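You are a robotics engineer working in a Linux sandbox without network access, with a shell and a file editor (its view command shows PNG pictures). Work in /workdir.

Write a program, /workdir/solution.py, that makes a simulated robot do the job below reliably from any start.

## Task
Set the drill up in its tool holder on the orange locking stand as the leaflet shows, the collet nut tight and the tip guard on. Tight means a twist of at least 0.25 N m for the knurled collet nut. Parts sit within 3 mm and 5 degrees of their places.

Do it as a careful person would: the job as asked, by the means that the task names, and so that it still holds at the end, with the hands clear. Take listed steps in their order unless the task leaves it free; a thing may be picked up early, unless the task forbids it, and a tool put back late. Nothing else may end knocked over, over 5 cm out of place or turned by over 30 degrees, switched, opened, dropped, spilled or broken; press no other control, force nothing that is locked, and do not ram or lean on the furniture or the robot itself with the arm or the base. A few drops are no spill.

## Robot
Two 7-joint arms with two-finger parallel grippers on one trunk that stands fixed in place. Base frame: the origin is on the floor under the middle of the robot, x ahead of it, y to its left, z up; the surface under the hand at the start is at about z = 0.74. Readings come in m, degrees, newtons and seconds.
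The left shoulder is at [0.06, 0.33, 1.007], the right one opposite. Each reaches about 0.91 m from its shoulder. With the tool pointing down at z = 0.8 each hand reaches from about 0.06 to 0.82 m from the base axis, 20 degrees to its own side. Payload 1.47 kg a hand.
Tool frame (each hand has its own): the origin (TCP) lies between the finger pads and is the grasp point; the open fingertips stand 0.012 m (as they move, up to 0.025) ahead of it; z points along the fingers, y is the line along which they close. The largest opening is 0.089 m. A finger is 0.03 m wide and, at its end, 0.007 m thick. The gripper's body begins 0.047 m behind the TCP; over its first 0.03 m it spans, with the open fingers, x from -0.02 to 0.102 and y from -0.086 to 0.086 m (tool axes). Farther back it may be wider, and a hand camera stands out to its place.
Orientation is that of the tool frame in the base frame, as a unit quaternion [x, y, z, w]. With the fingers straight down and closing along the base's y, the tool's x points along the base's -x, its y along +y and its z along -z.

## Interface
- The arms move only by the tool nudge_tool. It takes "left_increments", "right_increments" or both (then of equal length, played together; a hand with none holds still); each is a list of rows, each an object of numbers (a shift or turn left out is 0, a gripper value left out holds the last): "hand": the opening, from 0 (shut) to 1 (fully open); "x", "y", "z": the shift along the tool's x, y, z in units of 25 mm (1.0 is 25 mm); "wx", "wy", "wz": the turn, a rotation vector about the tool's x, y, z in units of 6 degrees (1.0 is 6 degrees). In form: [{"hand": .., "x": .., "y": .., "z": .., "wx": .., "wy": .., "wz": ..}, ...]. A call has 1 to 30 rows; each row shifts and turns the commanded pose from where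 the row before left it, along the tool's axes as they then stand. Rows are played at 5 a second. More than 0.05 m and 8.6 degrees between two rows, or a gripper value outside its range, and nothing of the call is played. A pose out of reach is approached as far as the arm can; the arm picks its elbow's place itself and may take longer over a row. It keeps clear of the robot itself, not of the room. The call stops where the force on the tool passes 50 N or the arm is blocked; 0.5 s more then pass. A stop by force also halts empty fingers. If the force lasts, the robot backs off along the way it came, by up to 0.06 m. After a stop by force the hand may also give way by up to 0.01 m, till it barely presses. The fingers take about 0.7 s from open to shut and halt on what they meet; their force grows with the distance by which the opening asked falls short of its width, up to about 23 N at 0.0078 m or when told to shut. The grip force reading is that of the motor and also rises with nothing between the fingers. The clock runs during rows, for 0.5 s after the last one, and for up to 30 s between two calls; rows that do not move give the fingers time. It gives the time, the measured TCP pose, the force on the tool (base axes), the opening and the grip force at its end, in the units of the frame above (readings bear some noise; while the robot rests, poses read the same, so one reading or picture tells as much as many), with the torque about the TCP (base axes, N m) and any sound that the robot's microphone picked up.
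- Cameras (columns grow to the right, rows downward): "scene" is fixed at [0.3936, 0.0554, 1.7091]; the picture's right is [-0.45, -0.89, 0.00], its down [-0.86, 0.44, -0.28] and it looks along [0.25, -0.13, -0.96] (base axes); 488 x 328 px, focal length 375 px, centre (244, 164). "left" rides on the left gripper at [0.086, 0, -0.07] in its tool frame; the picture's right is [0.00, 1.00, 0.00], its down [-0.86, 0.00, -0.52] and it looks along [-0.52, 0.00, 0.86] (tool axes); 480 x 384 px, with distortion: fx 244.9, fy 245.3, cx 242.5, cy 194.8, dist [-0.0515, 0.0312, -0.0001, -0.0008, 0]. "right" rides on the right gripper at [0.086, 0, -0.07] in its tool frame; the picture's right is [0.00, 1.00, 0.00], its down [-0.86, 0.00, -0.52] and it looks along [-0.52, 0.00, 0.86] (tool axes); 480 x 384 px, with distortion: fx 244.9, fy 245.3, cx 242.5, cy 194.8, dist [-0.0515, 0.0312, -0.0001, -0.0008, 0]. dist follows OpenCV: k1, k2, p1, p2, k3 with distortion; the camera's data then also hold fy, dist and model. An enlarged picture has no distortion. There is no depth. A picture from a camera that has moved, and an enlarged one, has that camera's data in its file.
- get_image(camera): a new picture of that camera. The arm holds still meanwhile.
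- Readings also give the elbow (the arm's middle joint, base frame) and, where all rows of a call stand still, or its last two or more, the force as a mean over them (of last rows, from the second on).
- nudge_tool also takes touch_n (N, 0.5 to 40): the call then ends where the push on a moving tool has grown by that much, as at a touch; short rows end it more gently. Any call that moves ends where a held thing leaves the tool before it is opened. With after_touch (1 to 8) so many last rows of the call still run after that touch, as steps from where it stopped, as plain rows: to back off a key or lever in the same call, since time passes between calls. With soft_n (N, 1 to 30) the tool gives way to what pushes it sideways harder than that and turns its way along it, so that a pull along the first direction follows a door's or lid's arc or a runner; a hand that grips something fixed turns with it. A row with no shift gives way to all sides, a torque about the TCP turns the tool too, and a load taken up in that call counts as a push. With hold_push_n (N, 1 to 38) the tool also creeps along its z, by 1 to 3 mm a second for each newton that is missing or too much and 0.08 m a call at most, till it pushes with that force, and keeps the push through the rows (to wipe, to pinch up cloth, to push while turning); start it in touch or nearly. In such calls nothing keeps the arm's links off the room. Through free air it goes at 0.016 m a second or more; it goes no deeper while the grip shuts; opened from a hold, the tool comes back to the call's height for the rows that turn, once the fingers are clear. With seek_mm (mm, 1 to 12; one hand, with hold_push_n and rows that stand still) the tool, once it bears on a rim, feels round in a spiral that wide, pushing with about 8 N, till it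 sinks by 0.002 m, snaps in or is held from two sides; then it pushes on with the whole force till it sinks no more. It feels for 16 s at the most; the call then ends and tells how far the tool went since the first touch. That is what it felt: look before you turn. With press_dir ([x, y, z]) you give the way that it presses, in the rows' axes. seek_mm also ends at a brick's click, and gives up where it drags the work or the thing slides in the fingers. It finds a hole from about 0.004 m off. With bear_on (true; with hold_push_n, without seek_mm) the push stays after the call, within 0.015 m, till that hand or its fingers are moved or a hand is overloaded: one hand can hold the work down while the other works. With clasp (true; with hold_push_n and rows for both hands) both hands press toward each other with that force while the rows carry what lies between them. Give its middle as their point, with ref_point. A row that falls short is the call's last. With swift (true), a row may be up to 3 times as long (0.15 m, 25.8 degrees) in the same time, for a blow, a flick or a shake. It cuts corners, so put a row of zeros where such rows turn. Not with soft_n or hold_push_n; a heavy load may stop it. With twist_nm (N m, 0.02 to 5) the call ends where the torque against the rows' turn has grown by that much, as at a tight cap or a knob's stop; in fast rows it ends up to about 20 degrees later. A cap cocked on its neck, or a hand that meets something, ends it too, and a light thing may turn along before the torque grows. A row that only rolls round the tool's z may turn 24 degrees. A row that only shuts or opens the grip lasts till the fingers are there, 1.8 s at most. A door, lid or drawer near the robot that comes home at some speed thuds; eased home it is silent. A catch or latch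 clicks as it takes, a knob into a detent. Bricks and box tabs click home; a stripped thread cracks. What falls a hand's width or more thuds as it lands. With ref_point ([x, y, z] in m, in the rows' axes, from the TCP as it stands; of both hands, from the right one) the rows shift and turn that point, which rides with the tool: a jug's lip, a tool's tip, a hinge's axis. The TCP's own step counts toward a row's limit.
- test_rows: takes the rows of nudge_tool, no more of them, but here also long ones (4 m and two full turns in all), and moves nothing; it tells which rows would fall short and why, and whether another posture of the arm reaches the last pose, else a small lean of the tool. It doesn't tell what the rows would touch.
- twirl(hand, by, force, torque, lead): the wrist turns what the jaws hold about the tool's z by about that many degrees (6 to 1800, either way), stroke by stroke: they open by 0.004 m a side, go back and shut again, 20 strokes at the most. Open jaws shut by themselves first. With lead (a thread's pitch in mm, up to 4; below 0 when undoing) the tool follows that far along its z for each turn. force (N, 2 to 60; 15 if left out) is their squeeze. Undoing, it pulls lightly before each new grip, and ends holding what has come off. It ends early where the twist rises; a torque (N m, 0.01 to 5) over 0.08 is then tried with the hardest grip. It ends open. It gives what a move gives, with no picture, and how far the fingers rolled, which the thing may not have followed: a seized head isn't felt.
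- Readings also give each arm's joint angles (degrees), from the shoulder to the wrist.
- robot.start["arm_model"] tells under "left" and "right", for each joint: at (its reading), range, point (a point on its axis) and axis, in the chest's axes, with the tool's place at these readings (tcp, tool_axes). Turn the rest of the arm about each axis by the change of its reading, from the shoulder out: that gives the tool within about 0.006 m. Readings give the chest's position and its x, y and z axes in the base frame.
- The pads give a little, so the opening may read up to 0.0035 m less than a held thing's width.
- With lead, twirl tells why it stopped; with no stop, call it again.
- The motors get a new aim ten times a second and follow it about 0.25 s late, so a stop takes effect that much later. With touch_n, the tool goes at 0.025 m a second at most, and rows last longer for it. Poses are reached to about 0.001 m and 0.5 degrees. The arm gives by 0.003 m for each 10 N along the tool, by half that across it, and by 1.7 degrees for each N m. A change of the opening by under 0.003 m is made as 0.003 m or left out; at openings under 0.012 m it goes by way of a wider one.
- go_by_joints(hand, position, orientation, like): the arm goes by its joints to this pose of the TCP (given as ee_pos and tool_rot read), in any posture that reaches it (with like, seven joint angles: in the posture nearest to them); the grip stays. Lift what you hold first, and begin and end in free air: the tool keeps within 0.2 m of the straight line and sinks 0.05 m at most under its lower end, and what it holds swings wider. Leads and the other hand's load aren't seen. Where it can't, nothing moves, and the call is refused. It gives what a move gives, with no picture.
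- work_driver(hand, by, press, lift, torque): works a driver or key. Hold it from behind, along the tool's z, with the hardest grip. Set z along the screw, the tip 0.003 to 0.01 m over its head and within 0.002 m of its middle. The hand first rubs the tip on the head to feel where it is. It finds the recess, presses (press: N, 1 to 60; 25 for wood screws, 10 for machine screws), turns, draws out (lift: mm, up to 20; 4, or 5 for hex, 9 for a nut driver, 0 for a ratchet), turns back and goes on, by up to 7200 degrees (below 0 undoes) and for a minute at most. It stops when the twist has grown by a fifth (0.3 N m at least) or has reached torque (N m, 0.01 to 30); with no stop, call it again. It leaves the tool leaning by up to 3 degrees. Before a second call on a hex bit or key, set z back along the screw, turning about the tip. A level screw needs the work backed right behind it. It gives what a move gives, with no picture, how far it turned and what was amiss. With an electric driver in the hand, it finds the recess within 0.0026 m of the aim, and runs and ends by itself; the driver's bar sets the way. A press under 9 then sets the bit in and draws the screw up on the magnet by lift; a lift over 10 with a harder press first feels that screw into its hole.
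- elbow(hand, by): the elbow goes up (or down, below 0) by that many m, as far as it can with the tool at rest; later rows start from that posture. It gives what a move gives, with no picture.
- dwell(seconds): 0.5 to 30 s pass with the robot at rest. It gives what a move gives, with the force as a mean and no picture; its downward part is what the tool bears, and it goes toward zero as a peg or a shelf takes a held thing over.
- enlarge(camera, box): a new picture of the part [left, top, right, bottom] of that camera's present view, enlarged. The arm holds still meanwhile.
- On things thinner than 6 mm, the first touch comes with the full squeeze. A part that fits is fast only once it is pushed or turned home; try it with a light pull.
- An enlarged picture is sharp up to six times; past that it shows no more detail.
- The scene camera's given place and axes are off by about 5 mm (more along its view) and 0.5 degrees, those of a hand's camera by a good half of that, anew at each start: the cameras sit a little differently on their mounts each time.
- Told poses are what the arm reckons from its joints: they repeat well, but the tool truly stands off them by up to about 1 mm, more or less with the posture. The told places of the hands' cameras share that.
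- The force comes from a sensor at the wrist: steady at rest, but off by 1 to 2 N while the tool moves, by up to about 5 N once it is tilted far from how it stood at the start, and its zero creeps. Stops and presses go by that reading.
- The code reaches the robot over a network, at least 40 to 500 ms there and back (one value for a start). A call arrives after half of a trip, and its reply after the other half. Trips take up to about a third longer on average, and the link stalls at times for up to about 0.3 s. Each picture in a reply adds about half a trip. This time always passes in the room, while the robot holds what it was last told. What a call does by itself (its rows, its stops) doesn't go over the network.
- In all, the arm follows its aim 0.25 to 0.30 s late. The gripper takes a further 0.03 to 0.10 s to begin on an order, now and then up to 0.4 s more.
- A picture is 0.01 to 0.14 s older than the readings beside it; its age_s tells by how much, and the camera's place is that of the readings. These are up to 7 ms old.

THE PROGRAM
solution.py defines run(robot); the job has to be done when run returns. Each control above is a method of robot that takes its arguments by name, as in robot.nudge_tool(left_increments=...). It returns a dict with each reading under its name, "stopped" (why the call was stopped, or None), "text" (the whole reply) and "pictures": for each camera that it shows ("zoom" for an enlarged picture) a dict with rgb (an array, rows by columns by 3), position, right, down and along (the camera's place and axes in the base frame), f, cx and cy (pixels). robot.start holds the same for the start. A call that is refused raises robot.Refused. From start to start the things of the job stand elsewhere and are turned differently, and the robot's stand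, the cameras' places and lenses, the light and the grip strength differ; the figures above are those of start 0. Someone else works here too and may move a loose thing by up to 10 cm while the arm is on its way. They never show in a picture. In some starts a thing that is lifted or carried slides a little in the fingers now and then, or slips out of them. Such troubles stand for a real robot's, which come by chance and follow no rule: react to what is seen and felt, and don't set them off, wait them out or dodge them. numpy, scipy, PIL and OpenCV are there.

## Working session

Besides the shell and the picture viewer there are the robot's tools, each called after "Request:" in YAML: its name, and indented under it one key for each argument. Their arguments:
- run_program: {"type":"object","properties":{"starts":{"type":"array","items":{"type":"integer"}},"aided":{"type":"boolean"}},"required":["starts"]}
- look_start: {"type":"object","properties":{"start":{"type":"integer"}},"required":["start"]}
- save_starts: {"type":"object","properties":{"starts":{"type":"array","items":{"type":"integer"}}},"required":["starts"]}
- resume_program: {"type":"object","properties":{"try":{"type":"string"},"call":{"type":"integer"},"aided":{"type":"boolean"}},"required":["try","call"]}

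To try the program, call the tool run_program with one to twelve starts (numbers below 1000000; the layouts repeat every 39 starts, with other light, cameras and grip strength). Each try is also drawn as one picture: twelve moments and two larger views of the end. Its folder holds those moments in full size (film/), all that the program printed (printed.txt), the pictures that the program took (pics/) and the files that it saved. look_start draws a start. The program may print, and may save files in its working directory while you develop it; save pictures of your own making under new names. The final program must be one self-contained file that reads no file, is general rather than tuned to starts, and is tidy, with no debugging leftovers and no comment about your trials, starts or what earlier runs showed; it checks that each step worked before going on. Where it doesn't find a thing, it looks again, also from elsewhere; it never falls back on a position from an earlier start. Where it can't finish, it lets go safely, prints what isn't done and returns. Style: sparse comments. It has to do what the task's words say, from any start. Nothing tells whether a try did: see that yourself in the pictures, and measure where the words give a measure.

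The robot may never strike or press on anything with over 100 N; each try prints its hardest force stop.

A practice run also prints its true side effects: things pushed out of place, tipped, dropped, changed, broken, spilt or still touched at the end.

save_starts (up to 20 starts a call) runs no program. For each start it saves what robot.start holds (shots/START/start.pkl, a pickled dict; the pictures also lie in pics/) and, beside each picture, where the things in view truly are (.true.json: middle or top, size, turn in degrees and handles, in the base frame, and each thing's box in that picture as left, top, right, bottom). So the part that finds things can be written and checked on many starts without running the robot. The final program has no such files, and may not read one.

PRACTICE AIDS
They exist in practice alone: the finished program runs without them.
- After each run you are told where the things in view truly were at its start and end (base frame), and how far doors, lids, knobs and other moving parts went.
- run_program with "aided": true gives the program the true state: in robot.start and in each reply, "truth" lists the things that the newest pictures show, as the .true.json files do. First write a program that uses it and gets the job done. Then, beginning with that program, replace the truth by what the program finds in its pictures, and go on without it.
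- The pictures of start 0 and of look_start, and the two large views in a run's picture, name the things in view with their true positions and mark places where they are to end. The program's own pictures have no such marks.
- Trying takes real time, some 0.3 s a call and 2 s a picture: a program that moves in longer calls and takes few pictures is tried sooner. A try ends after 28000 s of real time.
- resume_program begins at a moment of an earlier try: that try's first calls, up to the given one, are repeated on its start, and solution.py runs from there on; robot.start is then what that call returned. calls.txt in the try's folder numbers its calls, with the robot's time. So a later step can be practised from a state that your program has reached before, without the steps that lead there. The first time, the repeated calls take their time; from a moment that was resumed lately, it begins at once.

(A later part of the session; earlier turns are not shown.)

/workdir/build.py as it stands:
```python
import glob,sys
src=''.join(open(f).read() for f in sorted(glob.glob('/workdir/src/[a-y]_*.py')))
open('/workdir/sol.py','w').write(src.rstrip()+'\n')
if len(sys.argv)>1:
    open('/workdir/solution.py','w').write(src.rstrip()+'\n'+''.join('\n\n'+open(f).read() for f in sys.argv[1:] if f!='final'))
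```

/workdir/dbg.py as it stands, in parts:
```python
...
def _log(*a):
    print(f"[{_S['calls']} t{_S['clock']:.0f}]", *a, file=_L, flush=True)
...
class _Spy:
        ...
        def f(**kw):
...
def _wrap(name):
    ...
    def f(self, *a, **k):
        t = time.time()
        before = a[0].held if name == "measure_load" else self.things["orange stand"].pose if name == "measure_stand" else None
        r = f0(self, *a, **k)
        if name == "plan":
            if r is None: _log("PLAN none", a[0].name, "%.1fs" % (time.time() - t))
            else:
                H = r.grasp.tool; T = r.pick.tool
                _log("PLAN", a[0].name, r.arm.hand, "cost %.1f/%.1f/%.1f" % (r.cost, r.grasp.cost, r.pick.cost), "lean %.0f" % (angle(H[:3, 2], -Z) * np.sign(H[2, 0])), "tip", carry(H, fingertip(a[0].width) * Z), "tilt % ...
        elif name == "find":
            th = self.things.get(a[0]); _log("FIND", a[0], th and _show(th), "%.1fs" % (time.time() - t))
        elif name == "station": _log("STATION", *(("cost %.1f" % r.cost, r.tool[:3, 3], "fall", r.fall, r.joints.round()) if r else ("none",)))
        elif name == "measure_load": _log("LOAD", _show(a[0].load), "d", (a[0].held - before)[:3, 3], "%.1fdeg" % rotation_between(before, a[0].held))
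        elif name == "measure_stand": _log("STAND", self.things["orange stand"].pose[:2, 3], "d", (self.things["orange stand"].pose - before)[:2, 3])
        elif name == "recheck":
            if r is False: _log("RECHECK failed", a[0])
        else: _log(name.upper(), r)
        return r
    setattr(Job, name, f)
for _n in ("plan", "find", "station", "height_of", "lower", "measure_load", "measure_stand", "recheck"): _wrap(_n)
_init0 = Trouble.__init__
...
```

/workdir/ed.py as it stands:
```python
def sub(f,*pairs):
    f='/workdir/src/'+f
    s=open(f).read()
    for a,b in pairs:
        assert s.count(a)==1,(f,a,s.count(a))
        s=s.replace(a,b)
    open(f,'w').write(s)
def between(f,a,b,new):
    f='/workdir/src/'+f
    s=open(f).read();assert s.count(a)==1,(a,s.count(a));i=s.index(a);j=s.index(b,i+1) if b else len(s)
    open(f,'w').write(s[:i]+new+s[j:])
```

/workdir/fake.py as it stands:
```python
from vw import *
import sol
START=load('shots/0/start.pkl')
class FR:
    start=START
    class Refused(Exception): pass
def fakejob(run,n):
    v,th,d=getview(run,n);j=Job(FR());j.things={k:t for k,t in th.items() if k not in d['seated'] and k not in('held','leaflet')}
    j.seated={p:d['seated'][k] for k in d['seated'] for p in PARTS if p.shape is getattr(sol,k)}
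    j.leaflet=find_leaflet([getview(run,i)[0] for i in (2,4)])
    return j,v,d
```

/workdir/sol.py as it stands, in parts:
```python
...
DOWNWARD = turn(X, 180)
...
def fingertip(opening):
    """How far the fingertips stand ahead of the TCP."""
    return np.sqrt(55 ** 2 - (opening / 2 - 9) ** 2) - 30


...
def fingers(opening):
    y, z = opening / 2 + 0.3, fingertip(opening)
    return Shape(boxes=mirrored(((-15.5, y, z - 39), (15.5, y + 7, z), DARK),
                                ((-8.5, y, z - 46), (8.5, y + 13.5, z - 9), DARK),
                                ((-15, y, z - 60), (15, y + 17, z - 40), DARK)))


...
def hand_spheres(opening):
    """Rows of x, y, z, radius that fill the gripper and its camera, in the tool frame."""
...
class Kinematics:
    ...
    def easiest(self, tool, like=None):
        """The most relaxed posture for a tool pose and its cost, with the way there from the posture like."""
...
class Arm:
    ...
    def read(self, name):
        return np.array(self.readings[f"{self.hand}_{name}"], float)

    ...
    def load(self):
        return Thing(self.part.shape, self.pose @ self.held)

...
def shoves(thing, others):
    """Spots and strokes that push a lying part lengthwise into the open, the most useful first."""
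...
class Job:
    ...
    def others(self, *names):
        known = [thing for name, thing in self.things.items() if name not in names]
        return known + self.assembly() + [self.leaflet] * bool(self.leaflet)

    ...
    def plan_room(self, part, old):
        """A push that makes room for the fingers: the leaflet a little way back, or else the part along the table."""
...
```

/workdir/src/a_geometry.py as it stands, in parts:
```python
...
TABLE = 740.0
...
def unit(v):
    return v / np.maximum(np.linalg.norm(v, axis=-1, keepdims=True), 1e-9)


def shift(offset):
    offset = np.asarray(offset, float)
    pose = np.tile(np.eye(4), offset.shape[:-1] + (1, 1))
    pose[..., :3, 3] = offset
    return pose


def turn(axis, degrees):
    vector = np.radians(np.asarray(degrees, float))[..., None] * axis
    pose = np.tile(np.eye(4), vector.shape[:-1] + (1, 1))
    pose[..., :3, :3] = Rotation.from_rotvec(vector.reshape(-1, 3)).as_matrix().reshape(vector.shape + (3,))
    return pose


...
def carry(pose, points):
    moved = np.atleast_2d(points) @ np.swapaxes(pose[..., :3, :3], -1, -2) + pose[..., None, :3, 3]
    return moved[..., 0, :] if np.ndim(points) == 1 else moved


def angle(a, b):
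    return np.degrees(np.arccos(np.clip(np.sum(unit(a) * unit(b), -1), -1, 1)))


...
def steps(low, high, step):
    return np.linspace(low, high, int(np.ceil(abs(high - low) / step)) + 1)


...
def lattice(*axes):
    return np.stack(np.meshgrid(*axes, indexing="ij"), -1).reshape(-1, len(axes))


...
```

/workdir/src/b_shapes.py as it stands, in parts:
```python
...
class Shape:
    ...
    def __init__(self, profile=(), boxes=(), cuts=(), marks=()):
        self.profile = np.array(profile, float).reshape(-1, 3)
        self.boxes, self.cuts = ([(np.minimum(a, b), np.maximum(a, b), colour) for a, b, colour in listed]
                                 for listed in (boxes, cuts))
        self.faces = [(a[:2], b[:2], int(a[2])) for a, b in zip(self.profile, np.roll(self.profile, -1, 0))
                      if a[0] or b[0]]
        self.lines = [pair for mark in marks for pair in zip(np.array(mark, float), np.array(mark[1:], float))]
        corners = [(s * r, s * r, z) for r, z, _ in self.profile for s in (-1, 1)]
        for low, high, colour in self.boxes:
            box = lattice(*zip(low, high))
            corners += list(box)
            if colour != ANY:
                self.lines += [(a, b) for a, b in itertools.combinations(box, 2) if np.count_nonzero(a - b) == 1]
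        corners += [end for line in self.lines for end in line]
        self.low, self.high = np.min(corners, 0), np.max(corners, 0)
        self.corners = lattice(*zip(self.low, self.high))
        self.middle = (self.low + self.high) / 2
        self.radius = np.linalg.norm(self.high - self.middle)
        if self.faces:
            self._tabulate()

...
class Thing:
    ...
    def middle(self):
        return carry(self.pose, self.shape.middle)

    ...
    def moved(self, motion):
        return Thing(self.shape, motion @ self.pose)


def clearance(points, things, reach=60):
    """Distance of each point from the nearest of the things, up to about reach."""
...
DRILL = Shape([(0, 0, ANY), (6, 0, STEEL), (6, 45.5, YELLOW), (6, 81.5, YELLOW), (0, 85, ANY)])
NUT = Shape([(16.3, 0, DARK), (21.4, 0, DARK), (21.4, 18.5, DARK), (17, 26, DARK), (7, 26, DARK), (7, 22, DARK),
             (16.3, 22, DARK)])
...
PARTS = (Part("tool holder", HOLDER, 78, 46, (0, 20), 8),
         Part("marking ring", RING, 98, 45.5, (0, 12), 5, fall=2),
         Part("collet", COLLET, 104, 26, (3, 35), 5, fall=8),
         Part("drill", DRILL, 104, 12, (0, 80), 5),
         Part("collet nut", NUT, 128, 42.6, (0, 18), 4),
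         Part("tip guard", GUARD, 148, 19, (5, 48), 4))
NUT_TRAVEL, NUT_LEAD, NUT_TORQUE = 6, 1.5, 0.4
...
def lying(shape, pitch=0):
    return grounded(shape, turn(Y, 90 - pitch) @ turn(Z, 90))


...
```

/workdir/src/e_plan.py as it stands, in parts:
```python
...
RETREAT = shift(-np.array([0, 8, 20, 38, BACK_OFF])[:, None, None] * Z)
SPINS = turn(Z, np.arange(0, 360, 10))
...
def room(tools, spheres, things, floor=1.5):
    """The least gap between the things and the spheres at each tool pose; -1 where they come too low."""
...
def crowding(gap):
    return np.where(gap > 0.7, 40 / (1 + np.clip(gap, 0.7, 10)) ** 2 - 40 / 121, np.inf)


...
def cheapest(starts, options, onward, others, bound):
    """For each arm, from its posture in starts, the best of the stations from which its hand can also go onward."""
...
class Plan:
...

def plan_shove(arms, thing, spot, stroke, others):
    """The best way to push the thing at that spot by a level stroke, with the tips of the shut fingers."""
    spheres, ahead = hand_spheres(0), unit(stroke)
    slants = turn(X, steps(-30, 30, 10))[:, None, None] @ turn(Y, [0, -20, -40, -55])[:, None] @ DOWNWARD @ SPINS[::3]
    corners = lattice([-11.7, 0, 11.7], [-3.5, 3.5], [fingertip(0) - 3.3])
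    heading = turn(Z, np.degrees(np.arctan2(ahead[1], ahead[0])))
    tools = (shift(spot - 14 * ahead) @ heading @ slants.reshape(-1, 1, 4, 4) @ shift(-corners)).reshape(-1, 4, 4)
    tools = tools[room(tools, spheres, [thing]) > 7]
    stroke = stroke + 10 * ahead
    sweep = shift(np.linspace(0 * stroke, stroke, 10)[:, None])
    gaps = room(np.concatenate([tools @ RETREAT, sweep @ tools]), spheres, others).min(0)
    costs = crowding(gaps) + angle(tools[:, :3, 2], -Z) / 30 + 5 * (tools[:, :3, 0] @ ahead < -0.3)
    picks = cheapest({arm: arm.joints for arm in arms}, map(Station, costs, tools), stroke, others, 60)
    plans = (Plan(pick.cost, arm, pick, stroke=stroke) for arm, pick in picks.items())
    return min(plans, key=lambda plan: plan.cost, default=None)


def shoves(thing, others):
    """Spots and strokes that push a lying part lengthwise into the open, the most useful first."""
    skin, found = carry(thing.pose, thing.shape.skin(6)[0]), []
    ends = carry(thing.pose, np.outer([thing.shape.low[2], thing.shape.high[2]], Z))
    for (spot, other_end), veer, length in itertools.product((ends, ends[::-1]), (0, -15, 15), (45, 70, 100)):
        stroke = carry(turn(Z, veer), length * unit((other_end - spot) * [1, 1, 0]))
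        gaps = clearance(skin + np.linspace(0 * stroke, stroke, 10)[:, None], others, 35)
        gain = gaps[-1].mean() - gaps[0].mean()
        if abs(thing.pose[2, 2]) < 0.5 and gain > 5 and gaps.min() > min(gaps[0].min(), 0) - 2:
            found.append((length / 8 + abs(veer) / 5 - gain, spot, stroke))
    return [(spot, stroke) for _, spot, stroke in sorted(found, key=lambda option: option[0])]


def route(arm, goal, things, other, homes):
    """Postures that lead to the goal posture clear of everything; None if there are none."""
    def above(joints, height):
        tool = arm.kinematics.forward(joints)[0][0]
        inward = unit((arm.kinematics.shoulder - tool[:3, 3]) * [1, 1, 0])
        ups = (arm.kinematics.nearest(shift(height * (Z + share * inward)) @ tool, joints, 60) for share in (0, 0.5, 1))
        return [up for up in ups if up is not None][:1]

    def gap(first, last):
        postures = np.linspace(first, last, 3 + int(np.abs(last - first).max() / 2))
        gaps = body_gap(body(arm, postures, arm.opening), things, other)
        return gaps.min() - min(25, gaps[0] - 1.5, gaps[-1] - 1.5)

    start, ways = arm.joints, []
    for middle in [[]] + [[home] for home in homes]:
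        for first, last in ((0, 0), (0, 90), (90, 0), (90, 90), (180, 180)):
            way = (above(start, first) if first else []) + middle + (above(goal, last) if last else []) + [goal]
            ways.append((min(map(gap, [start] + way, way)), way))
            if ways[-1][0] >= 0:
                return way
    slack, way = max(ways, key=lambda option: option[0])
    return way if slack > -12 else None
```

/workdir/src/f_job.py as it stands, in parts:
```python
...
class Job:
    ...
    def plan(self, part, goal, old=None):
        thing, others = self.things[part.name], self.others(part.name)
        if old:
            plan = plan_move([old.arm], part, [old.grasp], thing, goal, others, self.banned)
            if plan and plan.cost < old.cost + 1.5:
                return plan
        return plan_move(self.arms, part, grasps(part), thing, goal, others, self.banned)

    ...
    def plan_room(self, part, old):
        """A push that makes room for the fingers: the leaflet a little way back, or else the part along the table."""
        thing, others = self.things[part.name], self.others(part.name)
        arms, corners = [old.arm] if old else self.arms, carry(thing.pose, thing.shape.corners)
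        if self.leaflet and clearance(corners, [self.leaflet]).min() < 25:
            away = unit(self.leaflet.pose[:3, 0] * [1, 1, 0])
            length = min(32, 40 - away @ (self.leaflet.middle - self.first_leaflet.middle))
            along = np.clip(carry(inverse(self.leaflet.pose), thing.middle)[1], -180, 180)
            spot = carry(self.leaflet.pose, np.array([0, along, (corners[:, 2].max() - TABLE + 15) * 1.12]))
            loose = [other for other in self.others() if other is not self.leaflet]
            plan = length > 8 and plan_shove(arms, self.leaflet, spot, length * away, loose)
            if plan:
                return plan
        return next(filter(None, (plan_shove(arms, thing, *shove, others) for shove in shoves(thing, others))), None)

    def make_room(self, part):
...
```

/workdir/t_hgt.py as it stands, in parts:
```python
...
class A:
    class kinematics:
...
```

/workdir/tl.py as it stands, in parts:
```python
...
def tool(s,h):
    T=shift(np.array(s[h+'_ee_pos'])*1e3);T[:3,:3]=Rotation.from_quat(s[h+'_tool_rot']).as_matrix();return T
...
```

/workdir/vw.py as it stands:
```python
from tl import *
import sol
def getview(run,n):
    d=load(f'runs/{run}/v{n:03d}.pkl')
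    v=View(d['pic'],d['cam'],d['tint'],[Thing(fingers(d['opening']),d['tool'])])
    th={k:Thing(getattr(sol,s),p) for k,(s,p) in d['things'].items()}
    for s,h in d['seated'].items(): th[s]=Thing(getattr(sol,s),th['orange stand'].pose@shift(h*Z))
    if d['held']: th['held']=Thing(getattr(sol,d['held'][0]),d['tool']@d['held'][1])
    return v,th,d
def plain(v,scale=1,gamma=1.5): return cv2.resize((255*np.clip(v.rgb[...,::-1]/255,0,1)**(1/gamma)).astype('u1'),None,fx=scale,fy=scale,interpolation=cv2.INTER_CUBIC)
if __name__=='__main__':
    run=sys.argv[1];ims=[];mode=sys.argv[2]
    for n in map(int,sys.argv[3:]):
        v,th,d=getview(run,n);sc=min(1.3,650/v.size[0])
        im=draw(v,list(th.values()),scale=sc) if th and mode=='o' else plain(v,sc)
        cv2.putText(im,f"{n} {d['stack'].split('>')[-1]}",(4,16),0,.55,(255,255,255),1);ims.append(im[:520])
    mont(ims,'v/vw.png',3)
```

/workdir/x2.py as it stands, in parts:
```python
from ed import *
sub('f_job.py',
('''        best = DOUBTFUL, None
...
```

```bash
cd /workdir && export OMP_NUM_THREADS=1 OPENBLAS_NUM_THREADS=1 && cat > t_n2.py <<'E'
from fake import *
part=PARTS[3]
c0=sol.cheapest
def ch(starts,options,onward,others,bound):
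    o=list(options);r=c0(starts,o,onward,others,bound);print('    n',len(o),'finite',sum(x.cost<60 for x in o),'min %.1f'%min([x.cost for x in o]+[99]),onward.round(),{a.hand:round(s.cost,1) for a,s in r.items()});return r
sol.cheapest=ch
for run in ('021_start195','021_start209','021_start211','021_start203'):
    n=next(int(f[-7:-4]) for f in sorted(glob.glob(f'runs/{run}/v*.pkl')) if len(load(f)['seated'])==3 and 'look_closely' in load(f)['stack'])
    j,v,d=fakejob(run,n);j.first_leaflet=j.leaflet
    print(run,{k:t.middle[:2].round() for k,t in j.things.items()},j.leaflet.pose[:2,3])
    for side,off in ((0,12),(0,0),(180,0)):
      pose=j.things['orange stand'].pose@shift(-TABLE*Z)@turn(Z,side)@shift([51,off,0])@turn(Z,90)@lying(DRILL)
      j.things['drill']=Thing(DRILL,pose);print(side,off,len(shoves(j.things['drill'],j.others('drill'))));j.plan_room(part,None)
E
python3 t_n2.py
```

```text
021_start195 {'orange stand': array([680.,  50.]), 'blue stand': array([681., 219.]), 'drill rack': array([ 736., -149.]), 'drill': array([ 738., -125.]), 'collet nut': array([561., -82.]), 'tip guard': array([559.,  -4.])} [867.42 -26.61]
0 12 10
    n 44 finite 0 min 99.0 [ 29. 106.   0.] {}
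    n 44 finite 0 min 99.0 [21. 77.  0.] {}
    n 110 finite 0 min 99.0 [  28. -106.    0.] {}
    n 110 finite 0 min 99.0 [ 21. -77.   0.] {}
    n 44 finite 0 min 99.0 [14. 53.  0.] {}
    n 32 finite 0 min 99.0 [  0. 110.   0.] {}
    n 110 finite 0 min 99.0 [ 14. -53.   0.] {}
    n 32 finite 0 min 99.0 [ 0. 80.  0.] {}
    n 120 finite 0 min 99.0 [  -0. -110.    0.] {}
    n 120 finite 0 min 99.0 [ -0. -80.   0.] {}
0 0 10
    n 44 finite 0 min 99.0 [ 29. 106.   0.] {}
    n 110 finite 0 min 99.0 [ 21. -77.   0.] {}
    n 44 finite 0 min 99.0 [21. 77.  0.] {}
    n 110 finite 0 min 99.0 [  28. -106.    0.] {}
    n 110 finite 0 min 99.0 [ 14. -53.   0.] {}
    n 44 finite 0 min 99.0 [14. 53.  0.] {}
    n 32 finite 0 min 99.0 [  0. 110.   0.] {}
    n 120 finite 0 min 99.0 [ -0. -80.   0.] {}
    n 120 finite 0 min 99.0 [  -0. -110.    0.] {}
    n 32 finite 0 min 99.0 [ 0. 80.  0.] {}
180 0 10
    n 110 finite 0 min 99.0 [-28. 106.   0.] {}
    n 110 finite 0 min 99.0 [-21.  77.   0.] {}
    n 44 finite 0 min 99.0 [-21. -77.   0.] {}
    n 44 finite 0 min 99.0 [ -29. -106.    0.] {}
    n 32 finite 0 min 99.0 [  -0. -110.    0.] {}
    n 110 finite 0 min 99.0 [-14.  53.   0.] {}
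    n 44 finite 0 min 99.0 [-14. -53.   0.] {}
    n 120 finite 0 min 99.0 [  0. 110.   0.] {}
    n 120 finite 0 min 99.0 [ 0. 80.  0.] {}
    n 32 finite 0 min 99.0 [ -0. -80.   0.] {}
021_start209 {'orange stand': array([581.,  49.]), 'blue stand': array([581., 218.]), 'drill rack': array([ 641., -150.]), 'drill': array([ 638., -123.]), 'collet nut': array([497., 137.]), 'tip guard': array([438., -12.])} [756.51 144.96]
0 12 10
    n 44 finite 0 min 99.0 [ 29. 106.   0.] {}
    n 44 finite 0 min 99.0 [21. 77.  0.] {}
    n 110 finite 0 min 99.0 [  28. -106.    0.] {}
    n 110 finite 0 min 99.0 [ 21. -77.   0.] {}
    n 44 finite 0 min 99.0 [14. 53.  0.] {}
    n 32 finite 0 min 99.0 [  0. 110.   0.] {}
    n 110 finite 0 min 99.0 [ 14. -53.   0.] {}
    n 32 finite 0 min 99.0 [ 0. 80.  0.] {}
    n 120 finite 0 min 99.0 [  -0. -110.    0.] {}
    n 120 finite 0 min 99.0 [ -0. -80.   0.] {}
0 0 10
    n 44 finite 0 min 99.0 [ 29. 106.   0.] {}
    n 110 finite 0 min 99.0 [ 21. -77.   0.] {}
    n 44 finite 0 min 99.0 [21. 77.  0.] {}
    n 110 finite 0 min 99.0 [  28. -106.    0.] {}
    n 110 finite 0 min 99.0 [ 14. -53.   0.] {}
    n 44 finite 0 min 99.0 [14. 53.  0.] {}
    n 32 finite 0 min 99.0 [  0. 110.   0.] {}
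    n 120 finite 0 min 99.0 [ -0. -80.   0.] {}
    n 120 finite 0 min 99.0 [  -0. -110.    0.] {}
    n 32 finite 0 min 99.0 [ 0. 80.  0.] {}
180 0 6
    n 44 finite 0 min 99.0 [ -29. -106.    0.] {}
    n 44 finite 0 min 99.0 [-21. -77.   0.] {}
    n 32 finite 0 min 99.0 [  -0. -110.    0.] {}
    n 44 finite 0 min 99.0 [-14. -53.   0.] {}
    n 32 finite 0 min 99.0 [ -0. -80.   0.] {}
    n 120 finite 0 min 99.0 [  0. 110.   0.] {}
021_start211 {'orange stand': array([630.,   1.]), 'blue stand': array([628., 170.]), 'drill rack': array([ 689., -199.]), 'drill': array([ 689., -175.]), 'collet nut': array([516., 125.]), 'tip guard': array([ 522., -105.])} [820.43 -32.58]
0 12 10
    n 44 finite 0 min 99.0 [ 28. 106.   0.] {}
    n 44 finite 0 min 99.0 [21. 77.  0.] {}
    n 110 finite 0 min 99.0 [  29. -106.    0.] {}
    n 110 finite 0 min 99.0 [ 21. -77.   0.] {}
    n 32 finite 0 min 99.0 [ -0. 110.   0.] {}
    n 44 finite 0 min 99.0 [14. 53.  0.] {}
    n 110 finite 0 min 99.0 [ 14. -53.   0.] {}
    n 32 finite 0 min 99.0 [-0. 80.  0.] {}
    n 120 finite 0 min 99.0 [   0. -110.    0.] {}
    n 120 finite 0 min 99.0 [  0. -80.   0.] {}
0 0 10
    n 44 finite 0 min 99.0 [ 28. 106.   0.] {}
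    n 110 finite 0 min 99.0 [ 21. -77.   0.] {}
    n 44 finite 0 min 99.0 [21. 77.  0.] {}
    n 110 finite 0 min 99.0 [  29. -106.    0.] {}
    n 110 finite 0 min 99.0 [ 14. -53.   0.] {}
    n 44 finite 0 min 99.0 [14. 53.  0.] {}
    n 32 finite 0 min 99.0 [ -0. 110.   0.] {}
    n 120 finite 0 min 99.0 [  0. -80.   0.] {}
    n 120 finite 0 min 99.0 [   0. -110.    0.] {}
    n 32 finite 0 min 99.0 [-0. 80.  0.] {}
180 0 10
    n 110 finite 0 min 99.0 [-21.  77.   0.] {}
    n 44 finite 0 min 99.0 [-21. -77.   0.] {}
    n 32 finite 0 min 99.0 [   0. -110.    0.] {}
    n 44 finite 0 min 99.0 [ -28. -106.    0.] {}
    n 110 finite 0 min 99.0 [-14.  53.   0.] {}
    n 44 finite 0 min 99.0 [-14. -53.   0.] {}
    n 120 finite 0 min 99.0 [ -0. 110.   0.] {}
    n 110 finite 0 min 99.0 [-29. 106.   0.] {}
    n 120 finite 0 min 99.0 [-0. 80.  0.] {}
    n 32 finite 0 min 99.0 [  0. -80.   0.] {}
021_start203 {'orange stand': array([629., -97.]), 'blue stand': array([628.,  69.]), 'drill rack': array([ 689., -298.]), 'drill': array([ 689., -273.]), 'collet nut': array([751., -85.]), 'tip guard': array([ 517., -134.])} [856.58 -75.59]
0 12 10
    n 44 finite 0 min 99.0 [ 28. 106.   0.] {}
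    n 44 finite 0 min 99.0 [20. 77.  0.] {}
    n 110 finite 0 min 99.0 [  29. -106.    0.] {}
    n 110 finite 0 min 99.0 [ 21. -77.   0.] {}
    n 44 finite 0 min 99.0 [14. 53.  0.] {}
    n 32 finite 0 min 99.0 [ -1. 110.   0.] {}
    n 110 finite 0 min 99.0 [ 15. -53.   0.] {}
    n 32 finite 0 min 99.0 [-0. 80.  0.] {}
    n 120 finite 0 min 99.0 [   1. -110.    0.] {}
    n 120 finite 0 min 99.0 [  0. -80.   0.] {}
0 0 10
    n 44 finite 0 min 99.0 [ 28. 106.   0.] {}
    n 110 finite 0 min 99.0 [ 21. -77.   0.] {}
    n 44 finite 0 min 99.0 [20. 77.  0.] {}
    n 110 finite 0 min 99.0 [  29. -106.    0.] {}
    n 110 finite 0 min 99.0 [ 15. -53.   0.] {}
    n 44 finite 0 min 99.0 [14. 53.  0.] {}
    n 32 finite 0 min 99.0 [ -1. 110.   0.] {}
    n 120 finite 0 min 99.0 [  0. -80.   0.] {}
    n 120 finite 0 min 99.0 [   1. -110.    0.] {}
    n 32 finite 0 min 99.0 [-0. 80.  0.] {}
180 0 10
    n 110 finite 0 min 99.0 [-29. 106.   0.] {}
    n 44 finite 0 min 99.0 [ -28. -106.    0.] {}
    n 110 finite 0 min 99.0 [-21.  77.   0.] {}
    n 44 finite 0 min 99.0 [-20. -77.   0.] {}
    n 32 finite 0 min 99.0 [   1. -110.    0.] {}
    n 110 finite 0 min 99.0 [-15.  53.   0.] {}
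    n 44 finite 0 min 99.0 [-14. -53.   0.] {}
    n 120 finite 0 min 99.0 [ -1. 110.   0.] {}
    n 120 finite 0 min 99.0 [-0. 80.  0.] {}
    n 32 finite 0 min 99.0 [  0. -80.   0.] {}
```

```bash
cd /workdir && export OMP_NUM_THREADS=1 OPENBLAS_NUM_THREADS=1 && python3 - <<'E'
from ed import *
sub('e_plan.py',
("""    tools = (shift(spot - 14 * ahead) @ heading @ slants.reshape(-1, 1, 4, 4) @ shift(-corners)).reshape(-1, 4, 4)
    tools = tools[room(tools, spheres, [thing]) > 7]
""","""    starts = shift(spot) @ heading @ shift(lattice([-14], [0, -4, 4], [0, 3]))
    tools = (starts[:, None, None] @ slants.reshape(-1, 1, 4, 4) @ shift(-corners)).reshape(-1, 4, 4)
    tools = tools[room(tools, spheres, [thing]) > 6]
    tools = tools[room(tools, spheres, others) > 0]
"""),
("others, 35)","others, 45)"),("length / 8 +","length / 20 +"))
E
python3 build.py; time python3 t_n2.py | grep -v "finite 0"
```

```text
021_start195 {'orange stand': array([680.,  50.]), 'blue stand': array([681., 219.]), 'drill rack': array([ 736., -149.]), 'drill': array([ 738., -125.]), 'collet nut': array([561., -82.]), 'tip guard': array([559.,  -4.])} [867.42 -26.61]
0 12 10
    n 37 finite 1 min 3.3 [ 29. 106.   0.] {}
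    n 150 finite 15 min 2.0 [  28. -106.    0.] {}
    n 37 finite 1 min 3.3 [21. 77.  0.] {}
    n 150 finite 17 min 2.0 [ 21. -77.   0.] {'left': np.float64(3.8)}
0 0 10
    n 44 finite 6 min 3.3 [ 29. 106.   0.] {}
    n 47 finite 7 min 3.3 [ 21. -77.   0.] {}
    n 44 finite 5 min 3.3 [21. 77.  0.] {'right': np.float64(10.5)}
180 0 10
    n 89 finite 2 min 8.1 [-28. 106.   0.] {'left': np.float64(11.0), 'right': np.float64(11.2)}
021_start209 {'orange stand': array([581.,  49.]), 'blue stand': array([581., 218.]), 'drill rack': array([ 641., -150.]), 'drill': array([ 638., -123.]), 'collet nut': array([497., 137.]), 'tip guard': array([438., -12.])} [756.51 144.96]
0 12 10
    n 37 finite 1 min 3.3 [ 29. 106.   0.] {'right': np.float64(5.3)}
0 0 10
    n 43 finite 6 min 3.3 [ 29. 106.   0.] {'right': np.float64(5.3)}
180 0 6
    n 261 finite 1 min 7.4 [  0. 110.   0.] {'left': np.float64(9.0), 'right': np.float64(10.3)}
021_start211 {'orange stand': array([630.,   1.]), 'blue stand': array([628., 170.]), 'drill rack': array([ 689., -199.]), 'drill': array([ 689., -175.]), 'collet nut': array([516., 125.]), 'tip guard': array([ 522., -105.])} [820.43 -32.58]
0 12 10
    n 38 finite 1 min 3.3 [ 28. 106.   0.] {}
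    n 150 finite 16 min 2.0 [  29. -106.    0.] {}
    n 38 finite 1 min 3.3 [21. 77.  0.] {}
    n 150 finite 18 min 2.0 [ 21. -77.   0.] {'left': np.float64(3.6)}
0 0 10
    n 45 finite 6 min 3.3 [ 28. 106.   0.] {'right': np.float64(9.0)}
180 0 10
    n 84 finite 6 min 1.4 [   0. -110.    0.] {'left': np.float64(3.3), 'right': np.float64(4.6)}
021_start203 {'orange stand': array([629., -97.]), 'blue stand': array([628.,  69.]), 'drill rack': array([ 689., -298.]), 'drill': array([ 689., -273.]), 'collet nut': array([751., -85.]), 'tip guard': array([ 517., -134.])} [856.58 -75.59]
0 12 10
    n 38 finite 1 min 4.1 [ 28. 106.   0.] {'right': np.float64(6.1)}
0 0 10
    n 46 finite 5 min 6.6 [ 28. 106.   0.] {'right': np.float64(9.0)}
180 0 10
    n 86 finite 2 min 2.3 [   1. -110.    0.] {'left': np.float64(4.4), 'right': np.float64(5.1)}
real	0m10.971s
user	0m10.267s
sys	0m0.721s
```

```bash
cd /workdir && python3 - <<'E'
s=open('dbg.py').read()
s=s.replace('''        elif name == "find":''','''        elif name == "plan_room": _log("ROOM", *((r.arm.hand, "cost %.1f" % r.cost, r.pick.tool[:3, 3], "z", r.pick.tool[:3, 2] * 100, "x", r.pick.tool[:3, 0] * 100, "stroke", r.stroke) if r else ("none",)))
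        elif name == "find":''').replace('("plan", "find",','("plan", "plan_room", "find",')
open('dbg.py','w').write(s)
E
python3 build.py dbg.py; sed -n '226,232p;264,268p' runs/021_start205/calls.txt | cut -c1-150
```

```text
226 449.7 s nudge_tool
227 452.7 s nudge_tool
228 454.4 s go_by_joints
229 455.7 s go_by_joints
230 457.1 s dwell
231 457.4 s enlarge
232 460.6 s go_by_joints
264 516.6 s dwell
265 516.9 s enlarge
266 519.8 s go_by_joints
267 521.8 s go_by_joints
268 523.2 s go_by_joints
```

Request:
resume_program:
  try: "021_start205"
  call: 229
  aided: true

```text
start 205: the program ran to its end; ended at 1310 s after 523 calls; force stops 0; side effects: none; picture: runs/022_start205/film.png
truly, at the start (base frame, m): tool holder middle [0.456, -0.113, 0.762], turned 119.0 degrees; marking ring middle [0.567, 0.173, 0.746], turned 47.0 degrees; collet middle [0.598, 0.294, 0.76], turned -139.0 degrees; drill bit middle [0.69, -0.275, 0.786], turned 180.0 degrees; tip guard middle [0.717, -0.194, 0.764], turned 156.0 degrees; knurled collet nut middle [0.546, 0.091, 0.753], turned -7.0 degrees
truly, at the end (base frame, m): tool holder middle [0.63, -0.1, 0.809], turned -89.0 degrees; marking ring middle [0.63, -0.1, 0.844], turned 14.0 degrees; collet middle [0.63, -0.1, 0.864], turned 155.0 degrees; drill bit middle [0.813, -0.192, 0.746], turned -168.0 degrees; tip guard middle [0.717, -0.194, 0.764], turned 156.0 degrees; knurled collet nut middle [0.546, 0.091, 0.753], turned -7.0 degrees
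the tool holder is not to be seen; trying again
the marking ring is not to be seen; trying again
the collet cannot be grasped where it is; trying again
the drill cannot be grasped where it is; trying again
the drill cannot be grasped where it is; trying again
the drill cannot be grasped where it is; trying again
the drill cannot be grasped where it is; trying again
the drill cannot be grasped where it is; trying again
the drill cannot be grasped where it is; trying again
Not done: fit the drill, fit the collet nut, tighten the nut, fit the tip guard real 1874 s
```

```bash
cd /workdir && grep -nE "TROUBLE|PLAN|FIND|LEAFLET|EXAMINE|ROOM" runs/022_start205/log.txt | cut -c1-200 | head -70
```

```text
9:[18 t474] LEAFLET [ 825.6 -178.4] 12.6
10:[18 t474] FIND orange stand STAND [629.5 -99.4 783. ] ax [  0   0 100]  1.9s
11:[18 t474] FIND blue stand OTHER_STAND [628.6  69.3 779. ] ax [  0   0 100]  1.1s
12:[18 t474] FIND drill rack RACK [ 689.2 -298.   754.5] ax [  0   0 100]  4.9s
13:[18 t474] FIND tool holder None 16.7s
15:[18 t474] FIND drill DRILL [ 810.9 -184.2  745.9] ax [-22  98   0] TRUTH err [-2.1  7.8 -0.1] tilt 90 est 90.0 3.0s
16:[18 t474] FIND collet nut NUT [545.6  92.3 753. ] ax [  0   0 100] TRUTH err [-0.4  1.3  0. ] tilt 0 est 0.0 0.5s
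17:[18 t474] FIND marking ring None 4.5s
18:[18 t474] FIND tip guard GUARD [ 716.3 -193.   764. ] ax [  0   0 100] TRUTH err [-0.7  1.   0. ] tilt 0 est 0.0 0.2s
19:[18 t474] FIND collet None 7.5s
24:[34 t518] LEAFLET [ 825.6 -178.4] 12.6
25:[34 t518] FIND tool holder None 10.2s
26:[34 t518] FIND marking ring None 4.6s
27:[34 t518] FIND collet None 11.0s
32:[50 t560] LEAFLET [ 825.5 -177.9] 12.5
33:[50 t560] FIND tool holder None 11.2s
34:[50 t560] FIND marking ring None 1.9s
35:[50 t560] FIND collet None 6.1s
40:[66 t596] LEAFLET [ 825.5 -177.9] 12.5
41:[66 t596] FIND tool holder None 5.6s
42:[66 t596] FIND marking ring None 3.1s
43:[66 t596] FIND collet None 3.0s
44:[66 t596] FIND tool holder None 42.4s
45:[66 t596] FIND marking ring None 13.8s
46:[66 t596] FIND collet COLLET [547.6 102.9 760. ] ax [  0   0 100] TRUTH err [ -82.4  202.9 -104. ] tilt 0 est 0.0 23.2s
47:[66 t596] TROUBLE install>take>close_in the tool holder is not to be seen
58:[87 t649] LEAFLET [ 826.  -178.6] 12.5
60:[87 t649] FIND marking ring None 4.5s
61:[87 t649] FIND collet None 7.0s
66:[103 t675] LEAFLET [ 826.  -178.6] 12.5
67:[103 t675] FIND marking ring None 4.6s
68:[103 t675] FIND collet None 8.7s
73:[119 t705] LEAFLET [ 825.7 -177.7] 12.4
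74:[119 t705] FIND marking ring None 2.3s
75:[119 t705] FIND collet None 6.7s
80:[135 t730] LEAFLET [ 825.7 -177.7] 12.4
81:[135 t730] FIND marking ring None 3.5s
82:[135 t730] FIND collet None 2.7s
83:[135 t730] FIND marking ring None 14.4s
84:[135 t730] FIND collet COLLET [676.4 -80.4 760. ] ax [  0   0 100] TRUTH err [  46.4   19.6 -104. ] tilt 0 est 0.0 22.1s
85:[135 t730] TROUBLE install>take>close_in the marking ring is not to be seen
92:[140 t771] PLAN none collet 0.9s
93:[140 t771] PLAN none collet 0.9s
94:[140 t771] ROOM none
95:[140 t771] TROUBLE install>rearrange>make_room the collet cannot be grasped where it is
100:[143 t776] PLAN none drill 1.2s
101:[143 t776] PLAN none drill 0.7s
102:[143 t776] ROOM right cost 2.9 [ 808.9 -175.2  786. ] z [ 59.9  26.8 -75.4] x [ 56.9 -80.5  16.6] stroke [41.  9. -0.]
107:[148 t787] EXAMINE 22 DRILL [ 812.7 -193.8  745.9] ax [-21  98   0] TRUTH err [-0.3 -1.8 -0.1] tilt 90 est 90.0 d [ 1.9 -9.6  0. ] 0deg q0.62 1s
108:[148 t787] ROOM right cost 2.3 [ 811.  -184.8  786. ] z [ 59.9  26.8 -75.4] x [ 56.9 -80.5  16.6] stroke [41.  9. -0.]
123:[174 t820] LEAFLET [ 859.2 -170.8] 14.5
125:[174 t820] FIND drill DRILL [ 812.1 -189.9  745.9] ax [-22  98   0] TRUTH err [-0.9  2.1 -0.1] tilt 90 est 90.0 1.8s
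126:[174 t820] PLAN none drill 0.7s
127:[174 t820] PLAN none drill 0.7s
128:[174 t820] ROOM none
129:[174 t820] TROUBLE install>rearrange>make_room the drill cannot be grasped where it is
139:[194 t843] LEAFLET [ 859.6 -169.8] 14.3
141:[194 t843] FIND drill None 2.9s
146:[210 t861] LEAFLET [ 859.6 -169.8] 14.3
147:[210 t861] FIND drill None 2.2s
152:[226 t879] LEAFLET [ 859.4 -169.8] 14.3
154:[226 t879] FIND drill None 1.6s
159:[242 t897] LEAFLET [ 859.4 -169.8] 14.3
160:[242 t897] FIND drill None 4.3s
162:[242 t897] FIND drill DRILL [ 812.  -190.7  745.9] ax [-22  98   0] TRUTH err [-1.   1.3 -0.1] tilt 90 est 90.0 10.0s
163:[242 t897] PLAN none drill 1.0s
164:[242 t897] PLAN none drill 1.1s
165:[242 t897] ROOM none
166:[242 t897] TROUBLE install>rearrange>make_room the drill cannot be grasped where it is
177:[263 t937] LEAFLET [ 859.3 -169.9] 14.3
```

```bash
cd /workdir && export OMP_NUM_THREADS=1 OPENBLAS_NUM_THREADS=1 && python3 - <<'E'
from fake import *
j,v,d=fakejob('021_start205',35);k=j.arms[1].kinematics
for tilt in (0,10,20,30,45):
    for z in (767,830):
        print(tilt,z,[max([r for r in range(600,1000,5) if k.easiest(shift([60+r,-330,z])@turn(Y,-tilt)@DOWNWARD@turn(Z,roll))[0] is not None]+[0]) for roll in (0,90,180,270)])
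E
```

```text
0 767 [715, 715, 715, 715]
0 830 [710, 710, 710, 710]
10 767 [755, 755, 755, 755]
10 830 [755, 755, 755, 755]
20 767 [795, 795, 790, 795]
20 830 [795, 795, 790, 795]
30 767 [825, 825, 825, 825]
30 830 [830, 830, 825, 830]
45 767 [855, 855, 855, 855]
45 830 [865, 865, 865, 865]
```

```bash
cd /workdir && export OMP_NUM_THREADS=1 OPENBLAS_NUM_THREADS=1 && python3 - <<'E'
from ed import *
between('e_plan.py',"def plan_shove(","def route(",'''def plan_shove(arms, thing, spot, stroke, others):
    """The best way to push the thing at that spot by a level stroke, with the tips of the shut fingers."""
    spheres, ahead = hand_spheres(0), unit(stroke)
    heading = turn(Z, np.degrees(np.arctan2(ahead[1], ahead[0])))
    starts = shift(spot) @ heading @ shift(lattice([-14], [0, -4, 4], [0, 3]))
    slants = turn(X, steps(-30, 30, 10))[:, None] @ turn(Y, [0, -20, -40, -55, 20, 30, 45]) @ DOWNWARD
    corners = shift(-lattice([-11.7, 0, 11.7], [-3.5, 3.5], [fingertip(0) - 3.3]))
    tools = (slants.reshape(-1, 1, 4, 4) @ SPINS[::3]).reshape(-1, 1, 4, 4) @ corners
    tools = (starts[:, None] @ tools.reshape(-1, 4, 4)).reshape(-1, 4, 4)
    tools = tools[room(tools, spheres, [thing]) > 6]
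    tools = tools[room(tools, spheres, others) > 0]
    stroke = stroke + 10 * ahead
    gaps = np.minimum(room(tools @ RETREAT, spheres, [thing, *others]).min(0),
                      room(shift(np.linspace(0, stroke, 10)[:, None]) @ tools, spheres, others).min(0))
    costs = crowding(gaps) + angle(tools[:, :3, 2], -Z) / 30 + 3 * (tools[:, :3, 0] @ ahead < -0.3)
    picks = cheapest({arm: arm.joints for arm in arms}, map(Station, costs, tools), stroke, others, 60)
    plans = (Plan(pick.cost, arm, pick, stroke=stroke) for arm, pick in picks.items())
    return min(plans, key=lambda plan: plan.cost, default=None)


def shoves(thing, others, shoulders):
    """Spots and strokes that push a lying part into the open and within easy reach, the most useful first."""
    def remoteness(offset):
        return max(0, np.linalg.norm((thing.middle + offset - shoulders)[:, :2], axis=1).min() - 650) / 2

    shape, found = thing.shape, []
    skin, axis = carry(thing.pose, shape.skin(6)[0]), thing.pose[:3, 2]
    for side, veer, length in itertools.product((0, 180, 90, 270), (0, -15, 15), (45, 70, 100)):
        ahead = carry(turn(Z, side), unit(axis * [1, 1, 0]))
        spot = thing.middle - (ahead * shape.high[0] if side % 180 else axis * np.sign(axis @ ahead) * shape.length / 2)
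        stroke = carry(turn(Z, veer), length * ahead)
        gaps = clearance(skin + np.linspace(0, stroke, 10)[:, None], others, 45)
        gain = gaps[-1].mean() - gaps[0].mean() + remoteness(0) - remoteness(stroke)
        if abs(axis[2]) < 0.5 and gain > 5 and gaps.min() > min(gaps[0].min(), 0) - 2:
            found.append((length / 20 + abs(veer) / 5 - gain, spot, stroke))
    return [(spot, stroke) for _, spot, stroke in sorted(found, key=lambda option: option[0])]


''')
sub('b_shapes.py',("self.middle = (self.low + self.high) / 2\n","self.middle, self.length = (self.low + self.high) / 2, self.high[2] - self.low[2]\n"))
sub('f_job.py',("""        return next(filter(None, (plan_shove(arms, thing, *shove, others) for shove in shoves(thing, others))), None)
""","""        options = shoves(thing, others, [arm.kinematics.shoulder for arm in self.arms])
        return next(filter(None, (plan_shove(arms, thing, spot, stroke, others) for spot, stroke in options)), None)
"""))
E
python3 build.py dbg.py; cat > t_n3.py <<'E'
from fake import *
part=PARTS[3]
c0=sol.cheapest
def ch(starts,options,onward,others,bound):
    o=list(options);r=c0(starts,o,onward,others,bound);print('    n',len(o),'finite',sum(x.cost<60 for x in o),'min %.1f'%min([x.cost for x in o]+[99]),onward.round(),{a.hand:(round(s.cost,1),s.tool[:3,2].round(2)) for a,s in r.items()});return r
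sol.cheapest=ch
v,th,d=getview('022_start205',25)
j=Job(FR());j.things={k:t for k,t in th.items() if k in d['things'] and k!='leaflet'};j.leaflet=th['leaflet'];j.first_leaflet=j.leaflet.moved(shift(-34*X))
j.seated={p:p.seat for p in PARTS[:3]}
j.things['drill']=Thing(DRILL,shift([812,-190,0])@turn(Z,102)@lying(DRILL));print(j.things.keys(),j.leaflet.pose[:3,3])
t=time.time();j.plan_room(part,None);print(time.time()-t)
E
python3 t_n3.py
```

```text
dict_keys(['orange stand', 'blue stand', 'drill rack', 'collet nut', 'tip guard', 'drill']) [ 859.16 -170.77  740.  ]
    n 1111 finite 872 min 0.3 [-54. -11.   0.] {'right': (np.float64(4.1), array([ 0.49,  0.1 , -0.87]))}
1.1261978149414062
```

```bash
cd /workdir && cat > pre.py <<'E'
# ---- development: parts already in the stand at a resumed moment
_find1 = Job.find
def _find2(self, name, *a):
    _find1(self, name, *a)
    if name == "orange stand" and name in self.things and not self.seated:
        self.seated = {p: p.seat - NUT_TRAVEL * (p.shape is NUT) for p in PARTS[:_SEATED]}
Job.find = _find2
_SEATED = 3
E
python3 build.py dbg.py pre.py
```

```text
(no output)
```

Request:
resume_program:
  try: "021_start205"
  call: 229
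  aided: true

```text
start 205: the program ran to its end; ended at 907 s after 194 calls; force stops 0; side effects: none; picture: runs/023_start205/film.png
truly, at the start (base frame, m): tool holder middle [0.456, -0.113, 0.762], turned 119.0 degrees; marking ring middle [0.567, 0.173, 0.746], turned 47.0 degrees; collet middle [0.598, 0.294, 0.76], turned -139.0 degrees; drill bit middle [0.69, -0.275, 0.786], turned 180.0 degrees; tip guard middle [0.717, -0.194, 0.764], turned 156.0 degrees; knurled collet nut middle [0.546, 0.091, 0.753], turned -7.0 degrees
truly, at the end (base frame, m): tool holder middle [0.63, -0.1, 0.809], turned -90.0 degrees; marking ring middle [0.63, -0.101, 0.844], turned 13.0 degrees; tip guard middle [0.63, -0.1, 0.912], turned 156.0 degrees; knurled collet nut middle [0.63, -0.1, 0.875], turned -45.0 degrees
The drill is set up. real 709 s
```

```bash
cd /workdir && grep -nE "TROUBLE|PLAN|FIND|LEAFLET|EXAMINE|ROOM|LOAD|HEIGHT" runs/023_start205/log.txt | cut -c1-200 | head -50; cp -r src src_023
```

```text
9:[18 t473] LEAFLET [ 825.8 -178.4] 12.5
10:[18 t473] FIND orange stand STAND [629.6 -99.8 783. ] ax [  0   0 100]  1.8s
11:[18 t473] FIND blue stand OTHER_STAND [628.8  69.  779. ] ax [  0   0 100]  0.8s
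12:[18 t473] FIND drill rack RACK [ 689.3 -298.3  754.5] ax [  0   0 100]  3.8s
14:[18 t473] FIND drill DRILL [ 810.7 -182.9  745.9] ax [-22  98   0] TRUTH err [-2.3  9.1 -0.1] tilt 90 est 90.0 3.1s
15:[18 t473] FIND collet nut NUT [545.5  92.5 753. ] ax [  0   0 100] TRUTH err [-0.5  1.5  0. ] tilt 0 est 0.0 0.6s
16:[18 t473] FIND tip guard GUARD [ 716.5 -193.3  764. ] ax [  0   0 100] TRUTH err [-0.5  0.7  0. ] tilt 0 est 0.0 0.3s
17:[18 t473] PLAN none drill 1.4s
18:[18 t473] PLAN none drill 1.0s
19:[18 t473] ROOM right cost 3.1 [ 813.3 -198.4  783.7] z [ 62.8  13.9 -76.6] x [ 21.7 -97.6   0. ] stroke [41.   9.1 -0. ]
25:[24 t501] EXAMINE 5 DRILL [ 811.8 -194.9  745.9] ax [-21  98   0] TRUTH err [-1.2 -2.9 -0.1] tilt 90 est 90.0 d [  1.2 -12.1   0. ] 0deg q0.60 1s
26:[24 t501] ROOM right cost 2.3 [ 815.1 -206.2  783.7] z [ 62.8  13.9 -76.6] x [ 21.7 -97.6   0. ] stroke [41.   9.1 -0. ]
41:[50 t533] LEAFLET [ 857.7 -170.5] 14.6
43:[50 t533] FIND drill DRILL [ 812.  -189.5  745.9] ax [-22  98   0] TRUTH err [-1.   2.5 -0.1] tilt 90 est 90.0 2.7s
44:[50 t533] PLAN none drill 1.2s
45:[50 t533] PLAN none drill 1.2s
46:[50 t533] ROOM right cost 3.5 [ 830.7 -193.9  771.5] z [ 48.8  10.8 -86.6] x [-61.   75.2 -25. ] stroke [-53.7 -11.9   0. ]
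52:[56 t554] EXAMINE 8 DRILL [ 810.3 -192.1  745.9] ax [-22  98   0] TRUTH err [-2.7 -0.1 -0.1] tilt 90 est 90.0 d [-1.7 -2.6  0. ] 0deg q0.57 1s
53:[56 t554] ROOM right cost 2.7 [ 829.  -196.5  771.5] z [ 48.8  10.8 -86.6] x [-61.   75.2 -25. ] stroke [-53.7 -11.9   0. ]
71:[85 t591] LEAFLET [ 857.9 -170.6] 14.6
73:[85 t591] FIND drill DRILL [ 767.8 -201.1  745.9] ax [-36  93   0] TRUTH err [-1.2  1.9 -0.1] tilt 90 est 90.0 2.9s
74:[85 t591] PLAN drill right cost 22.2/14.2/4.9 lean 90 tip [ 4. -0. 86.] tilt 0 open 24.0 1.3s
80:[91 t610] EXAMINE 11 DRILL [ 766.1 -202.   745.9] ax [-34  94   0] TRUTH err [-2.9  1.  -0.1] tilt 90 est 90.0 d [-1.7 -0.9  0. ] 2deg q0.44 2s
81:[91 t610] PLAN drill right cost 21.1/14.2/3.8 lean 90 tip [ 4. -0. 86.] tilt 0 open 24.0 0.1s
92:[101 t629] LOAD DRILL [630.2 -99.3 953.1] ax [  0   0 100] TRUTH err [ 0.2 -2.3  3.1] tilt 0 est 0.2 d [ 1.6 -0.   0.1] 0.0deg
96:[104 t633] LOAD DRILL [629.6 -99.3 931.6] ax [  0   0 100] TRUTH err [ 0.6 -1.3  3.6] tilt 1 est 0.2 d [-0.   0.   0.1] 0.0deg
105:[109 t639] LOAD DRILL [629.5 -99.6 951.3] ax [  0   0 100] TRUTH err [ 0.5 -1.6  3.3] tilt 0 est 0.1 d [-0.4  0.   0.2] 0.1deg
109:[112 t643] LOAD DRILL [629.8 -99.5 931.6] ax [  0   0 100] TRUTH err [-0.2 -1.5  2.6] tilt 0 est 0.0 d [-0.1  0.   0.1] 0.0deg
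125:[124 t681] HEIGHT_OF 102.3536793307727
126:[124 t681] PLAN collet nut right cost 3.9/0.6/1.6 lean 0 tip [ 0. -0.  3.] tilt 0 open 54.6 0.3s
130:[128 t687] EXAMINE 17 NUT [547.1  91.  753. ] ax [  0   0 100] TRUTH err [1.1 0.  0. ] tilt 0 est 0.0 d [ 1.6 -1.4  0. ] 0deg q0.73 0s
131:[128 t687] PLAN collet nut right cost 3.6/0.6/1.2 lean 0 tip [ 0. -0.  3.] tilt 0 open 54.6 0.1s
141:[137 t703] LOAD NUT [628.4 -98.7 965.5] ax [  0   0 100] TRUTH err [ 0.4 -0.7 -1.5] tilt 0 est 0.1 d [-0.4 -0.   1.5] 0.0deg
145:[140 t707] LOAD NUT [ 629.6 -100.4  947. ] ax [  0   0 100] TRUTH err [ 0.6 -0.4 -2. ] tilt 0 est 0.1 d [-0.2  0.   0.2] 0.0deg
158:[149 t725] HEIGHT_OF 127.26523985330971
175:[164 t858] HEIGHT_OF 120.71008154989852
176:[164 t858] PLAN tip guard right cost 4.2/0.1/1.5 lean 0 tip [ 0. -0.  5.] tilt 0 open 31.0 4.1s
181:[169 t869] EXAMINE 23 GUARD [ 716.9 -194.7  764. ] ax [  0   0 100] TRUTH err [-0.1 -0.7  0. ] tilt 0 est 0.0 d [ 0.8 -1.9  0. ] 0deg q0.72 0s
182:[169 t869] PLAN tip guard right cost 4.4/0.1/1.1 lean 0 tip [ 0. -0.  5.] tilt 0 open 31.0 0.1s
192:[178 t884] LOAD GUARD [ 629.2 -101.7  950.2] ax [  0   0 100] TRUTH err [ 0.2 -0.7 -1.8] tilt 0 est 0.2 d [-1.   0.  27.7] 0.1deg
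196:[181 t887] LOAD GUARD [ 629.5 -100.5  957.5] ax [  1   0 100] TRUTH err [-0.5 -0.5 -2.5] tilt 1 est 0.3 d [-0.   0.   0.4] 0.0deg
208:[189 t902] HEIGHT_OF 147.46033518735135
```

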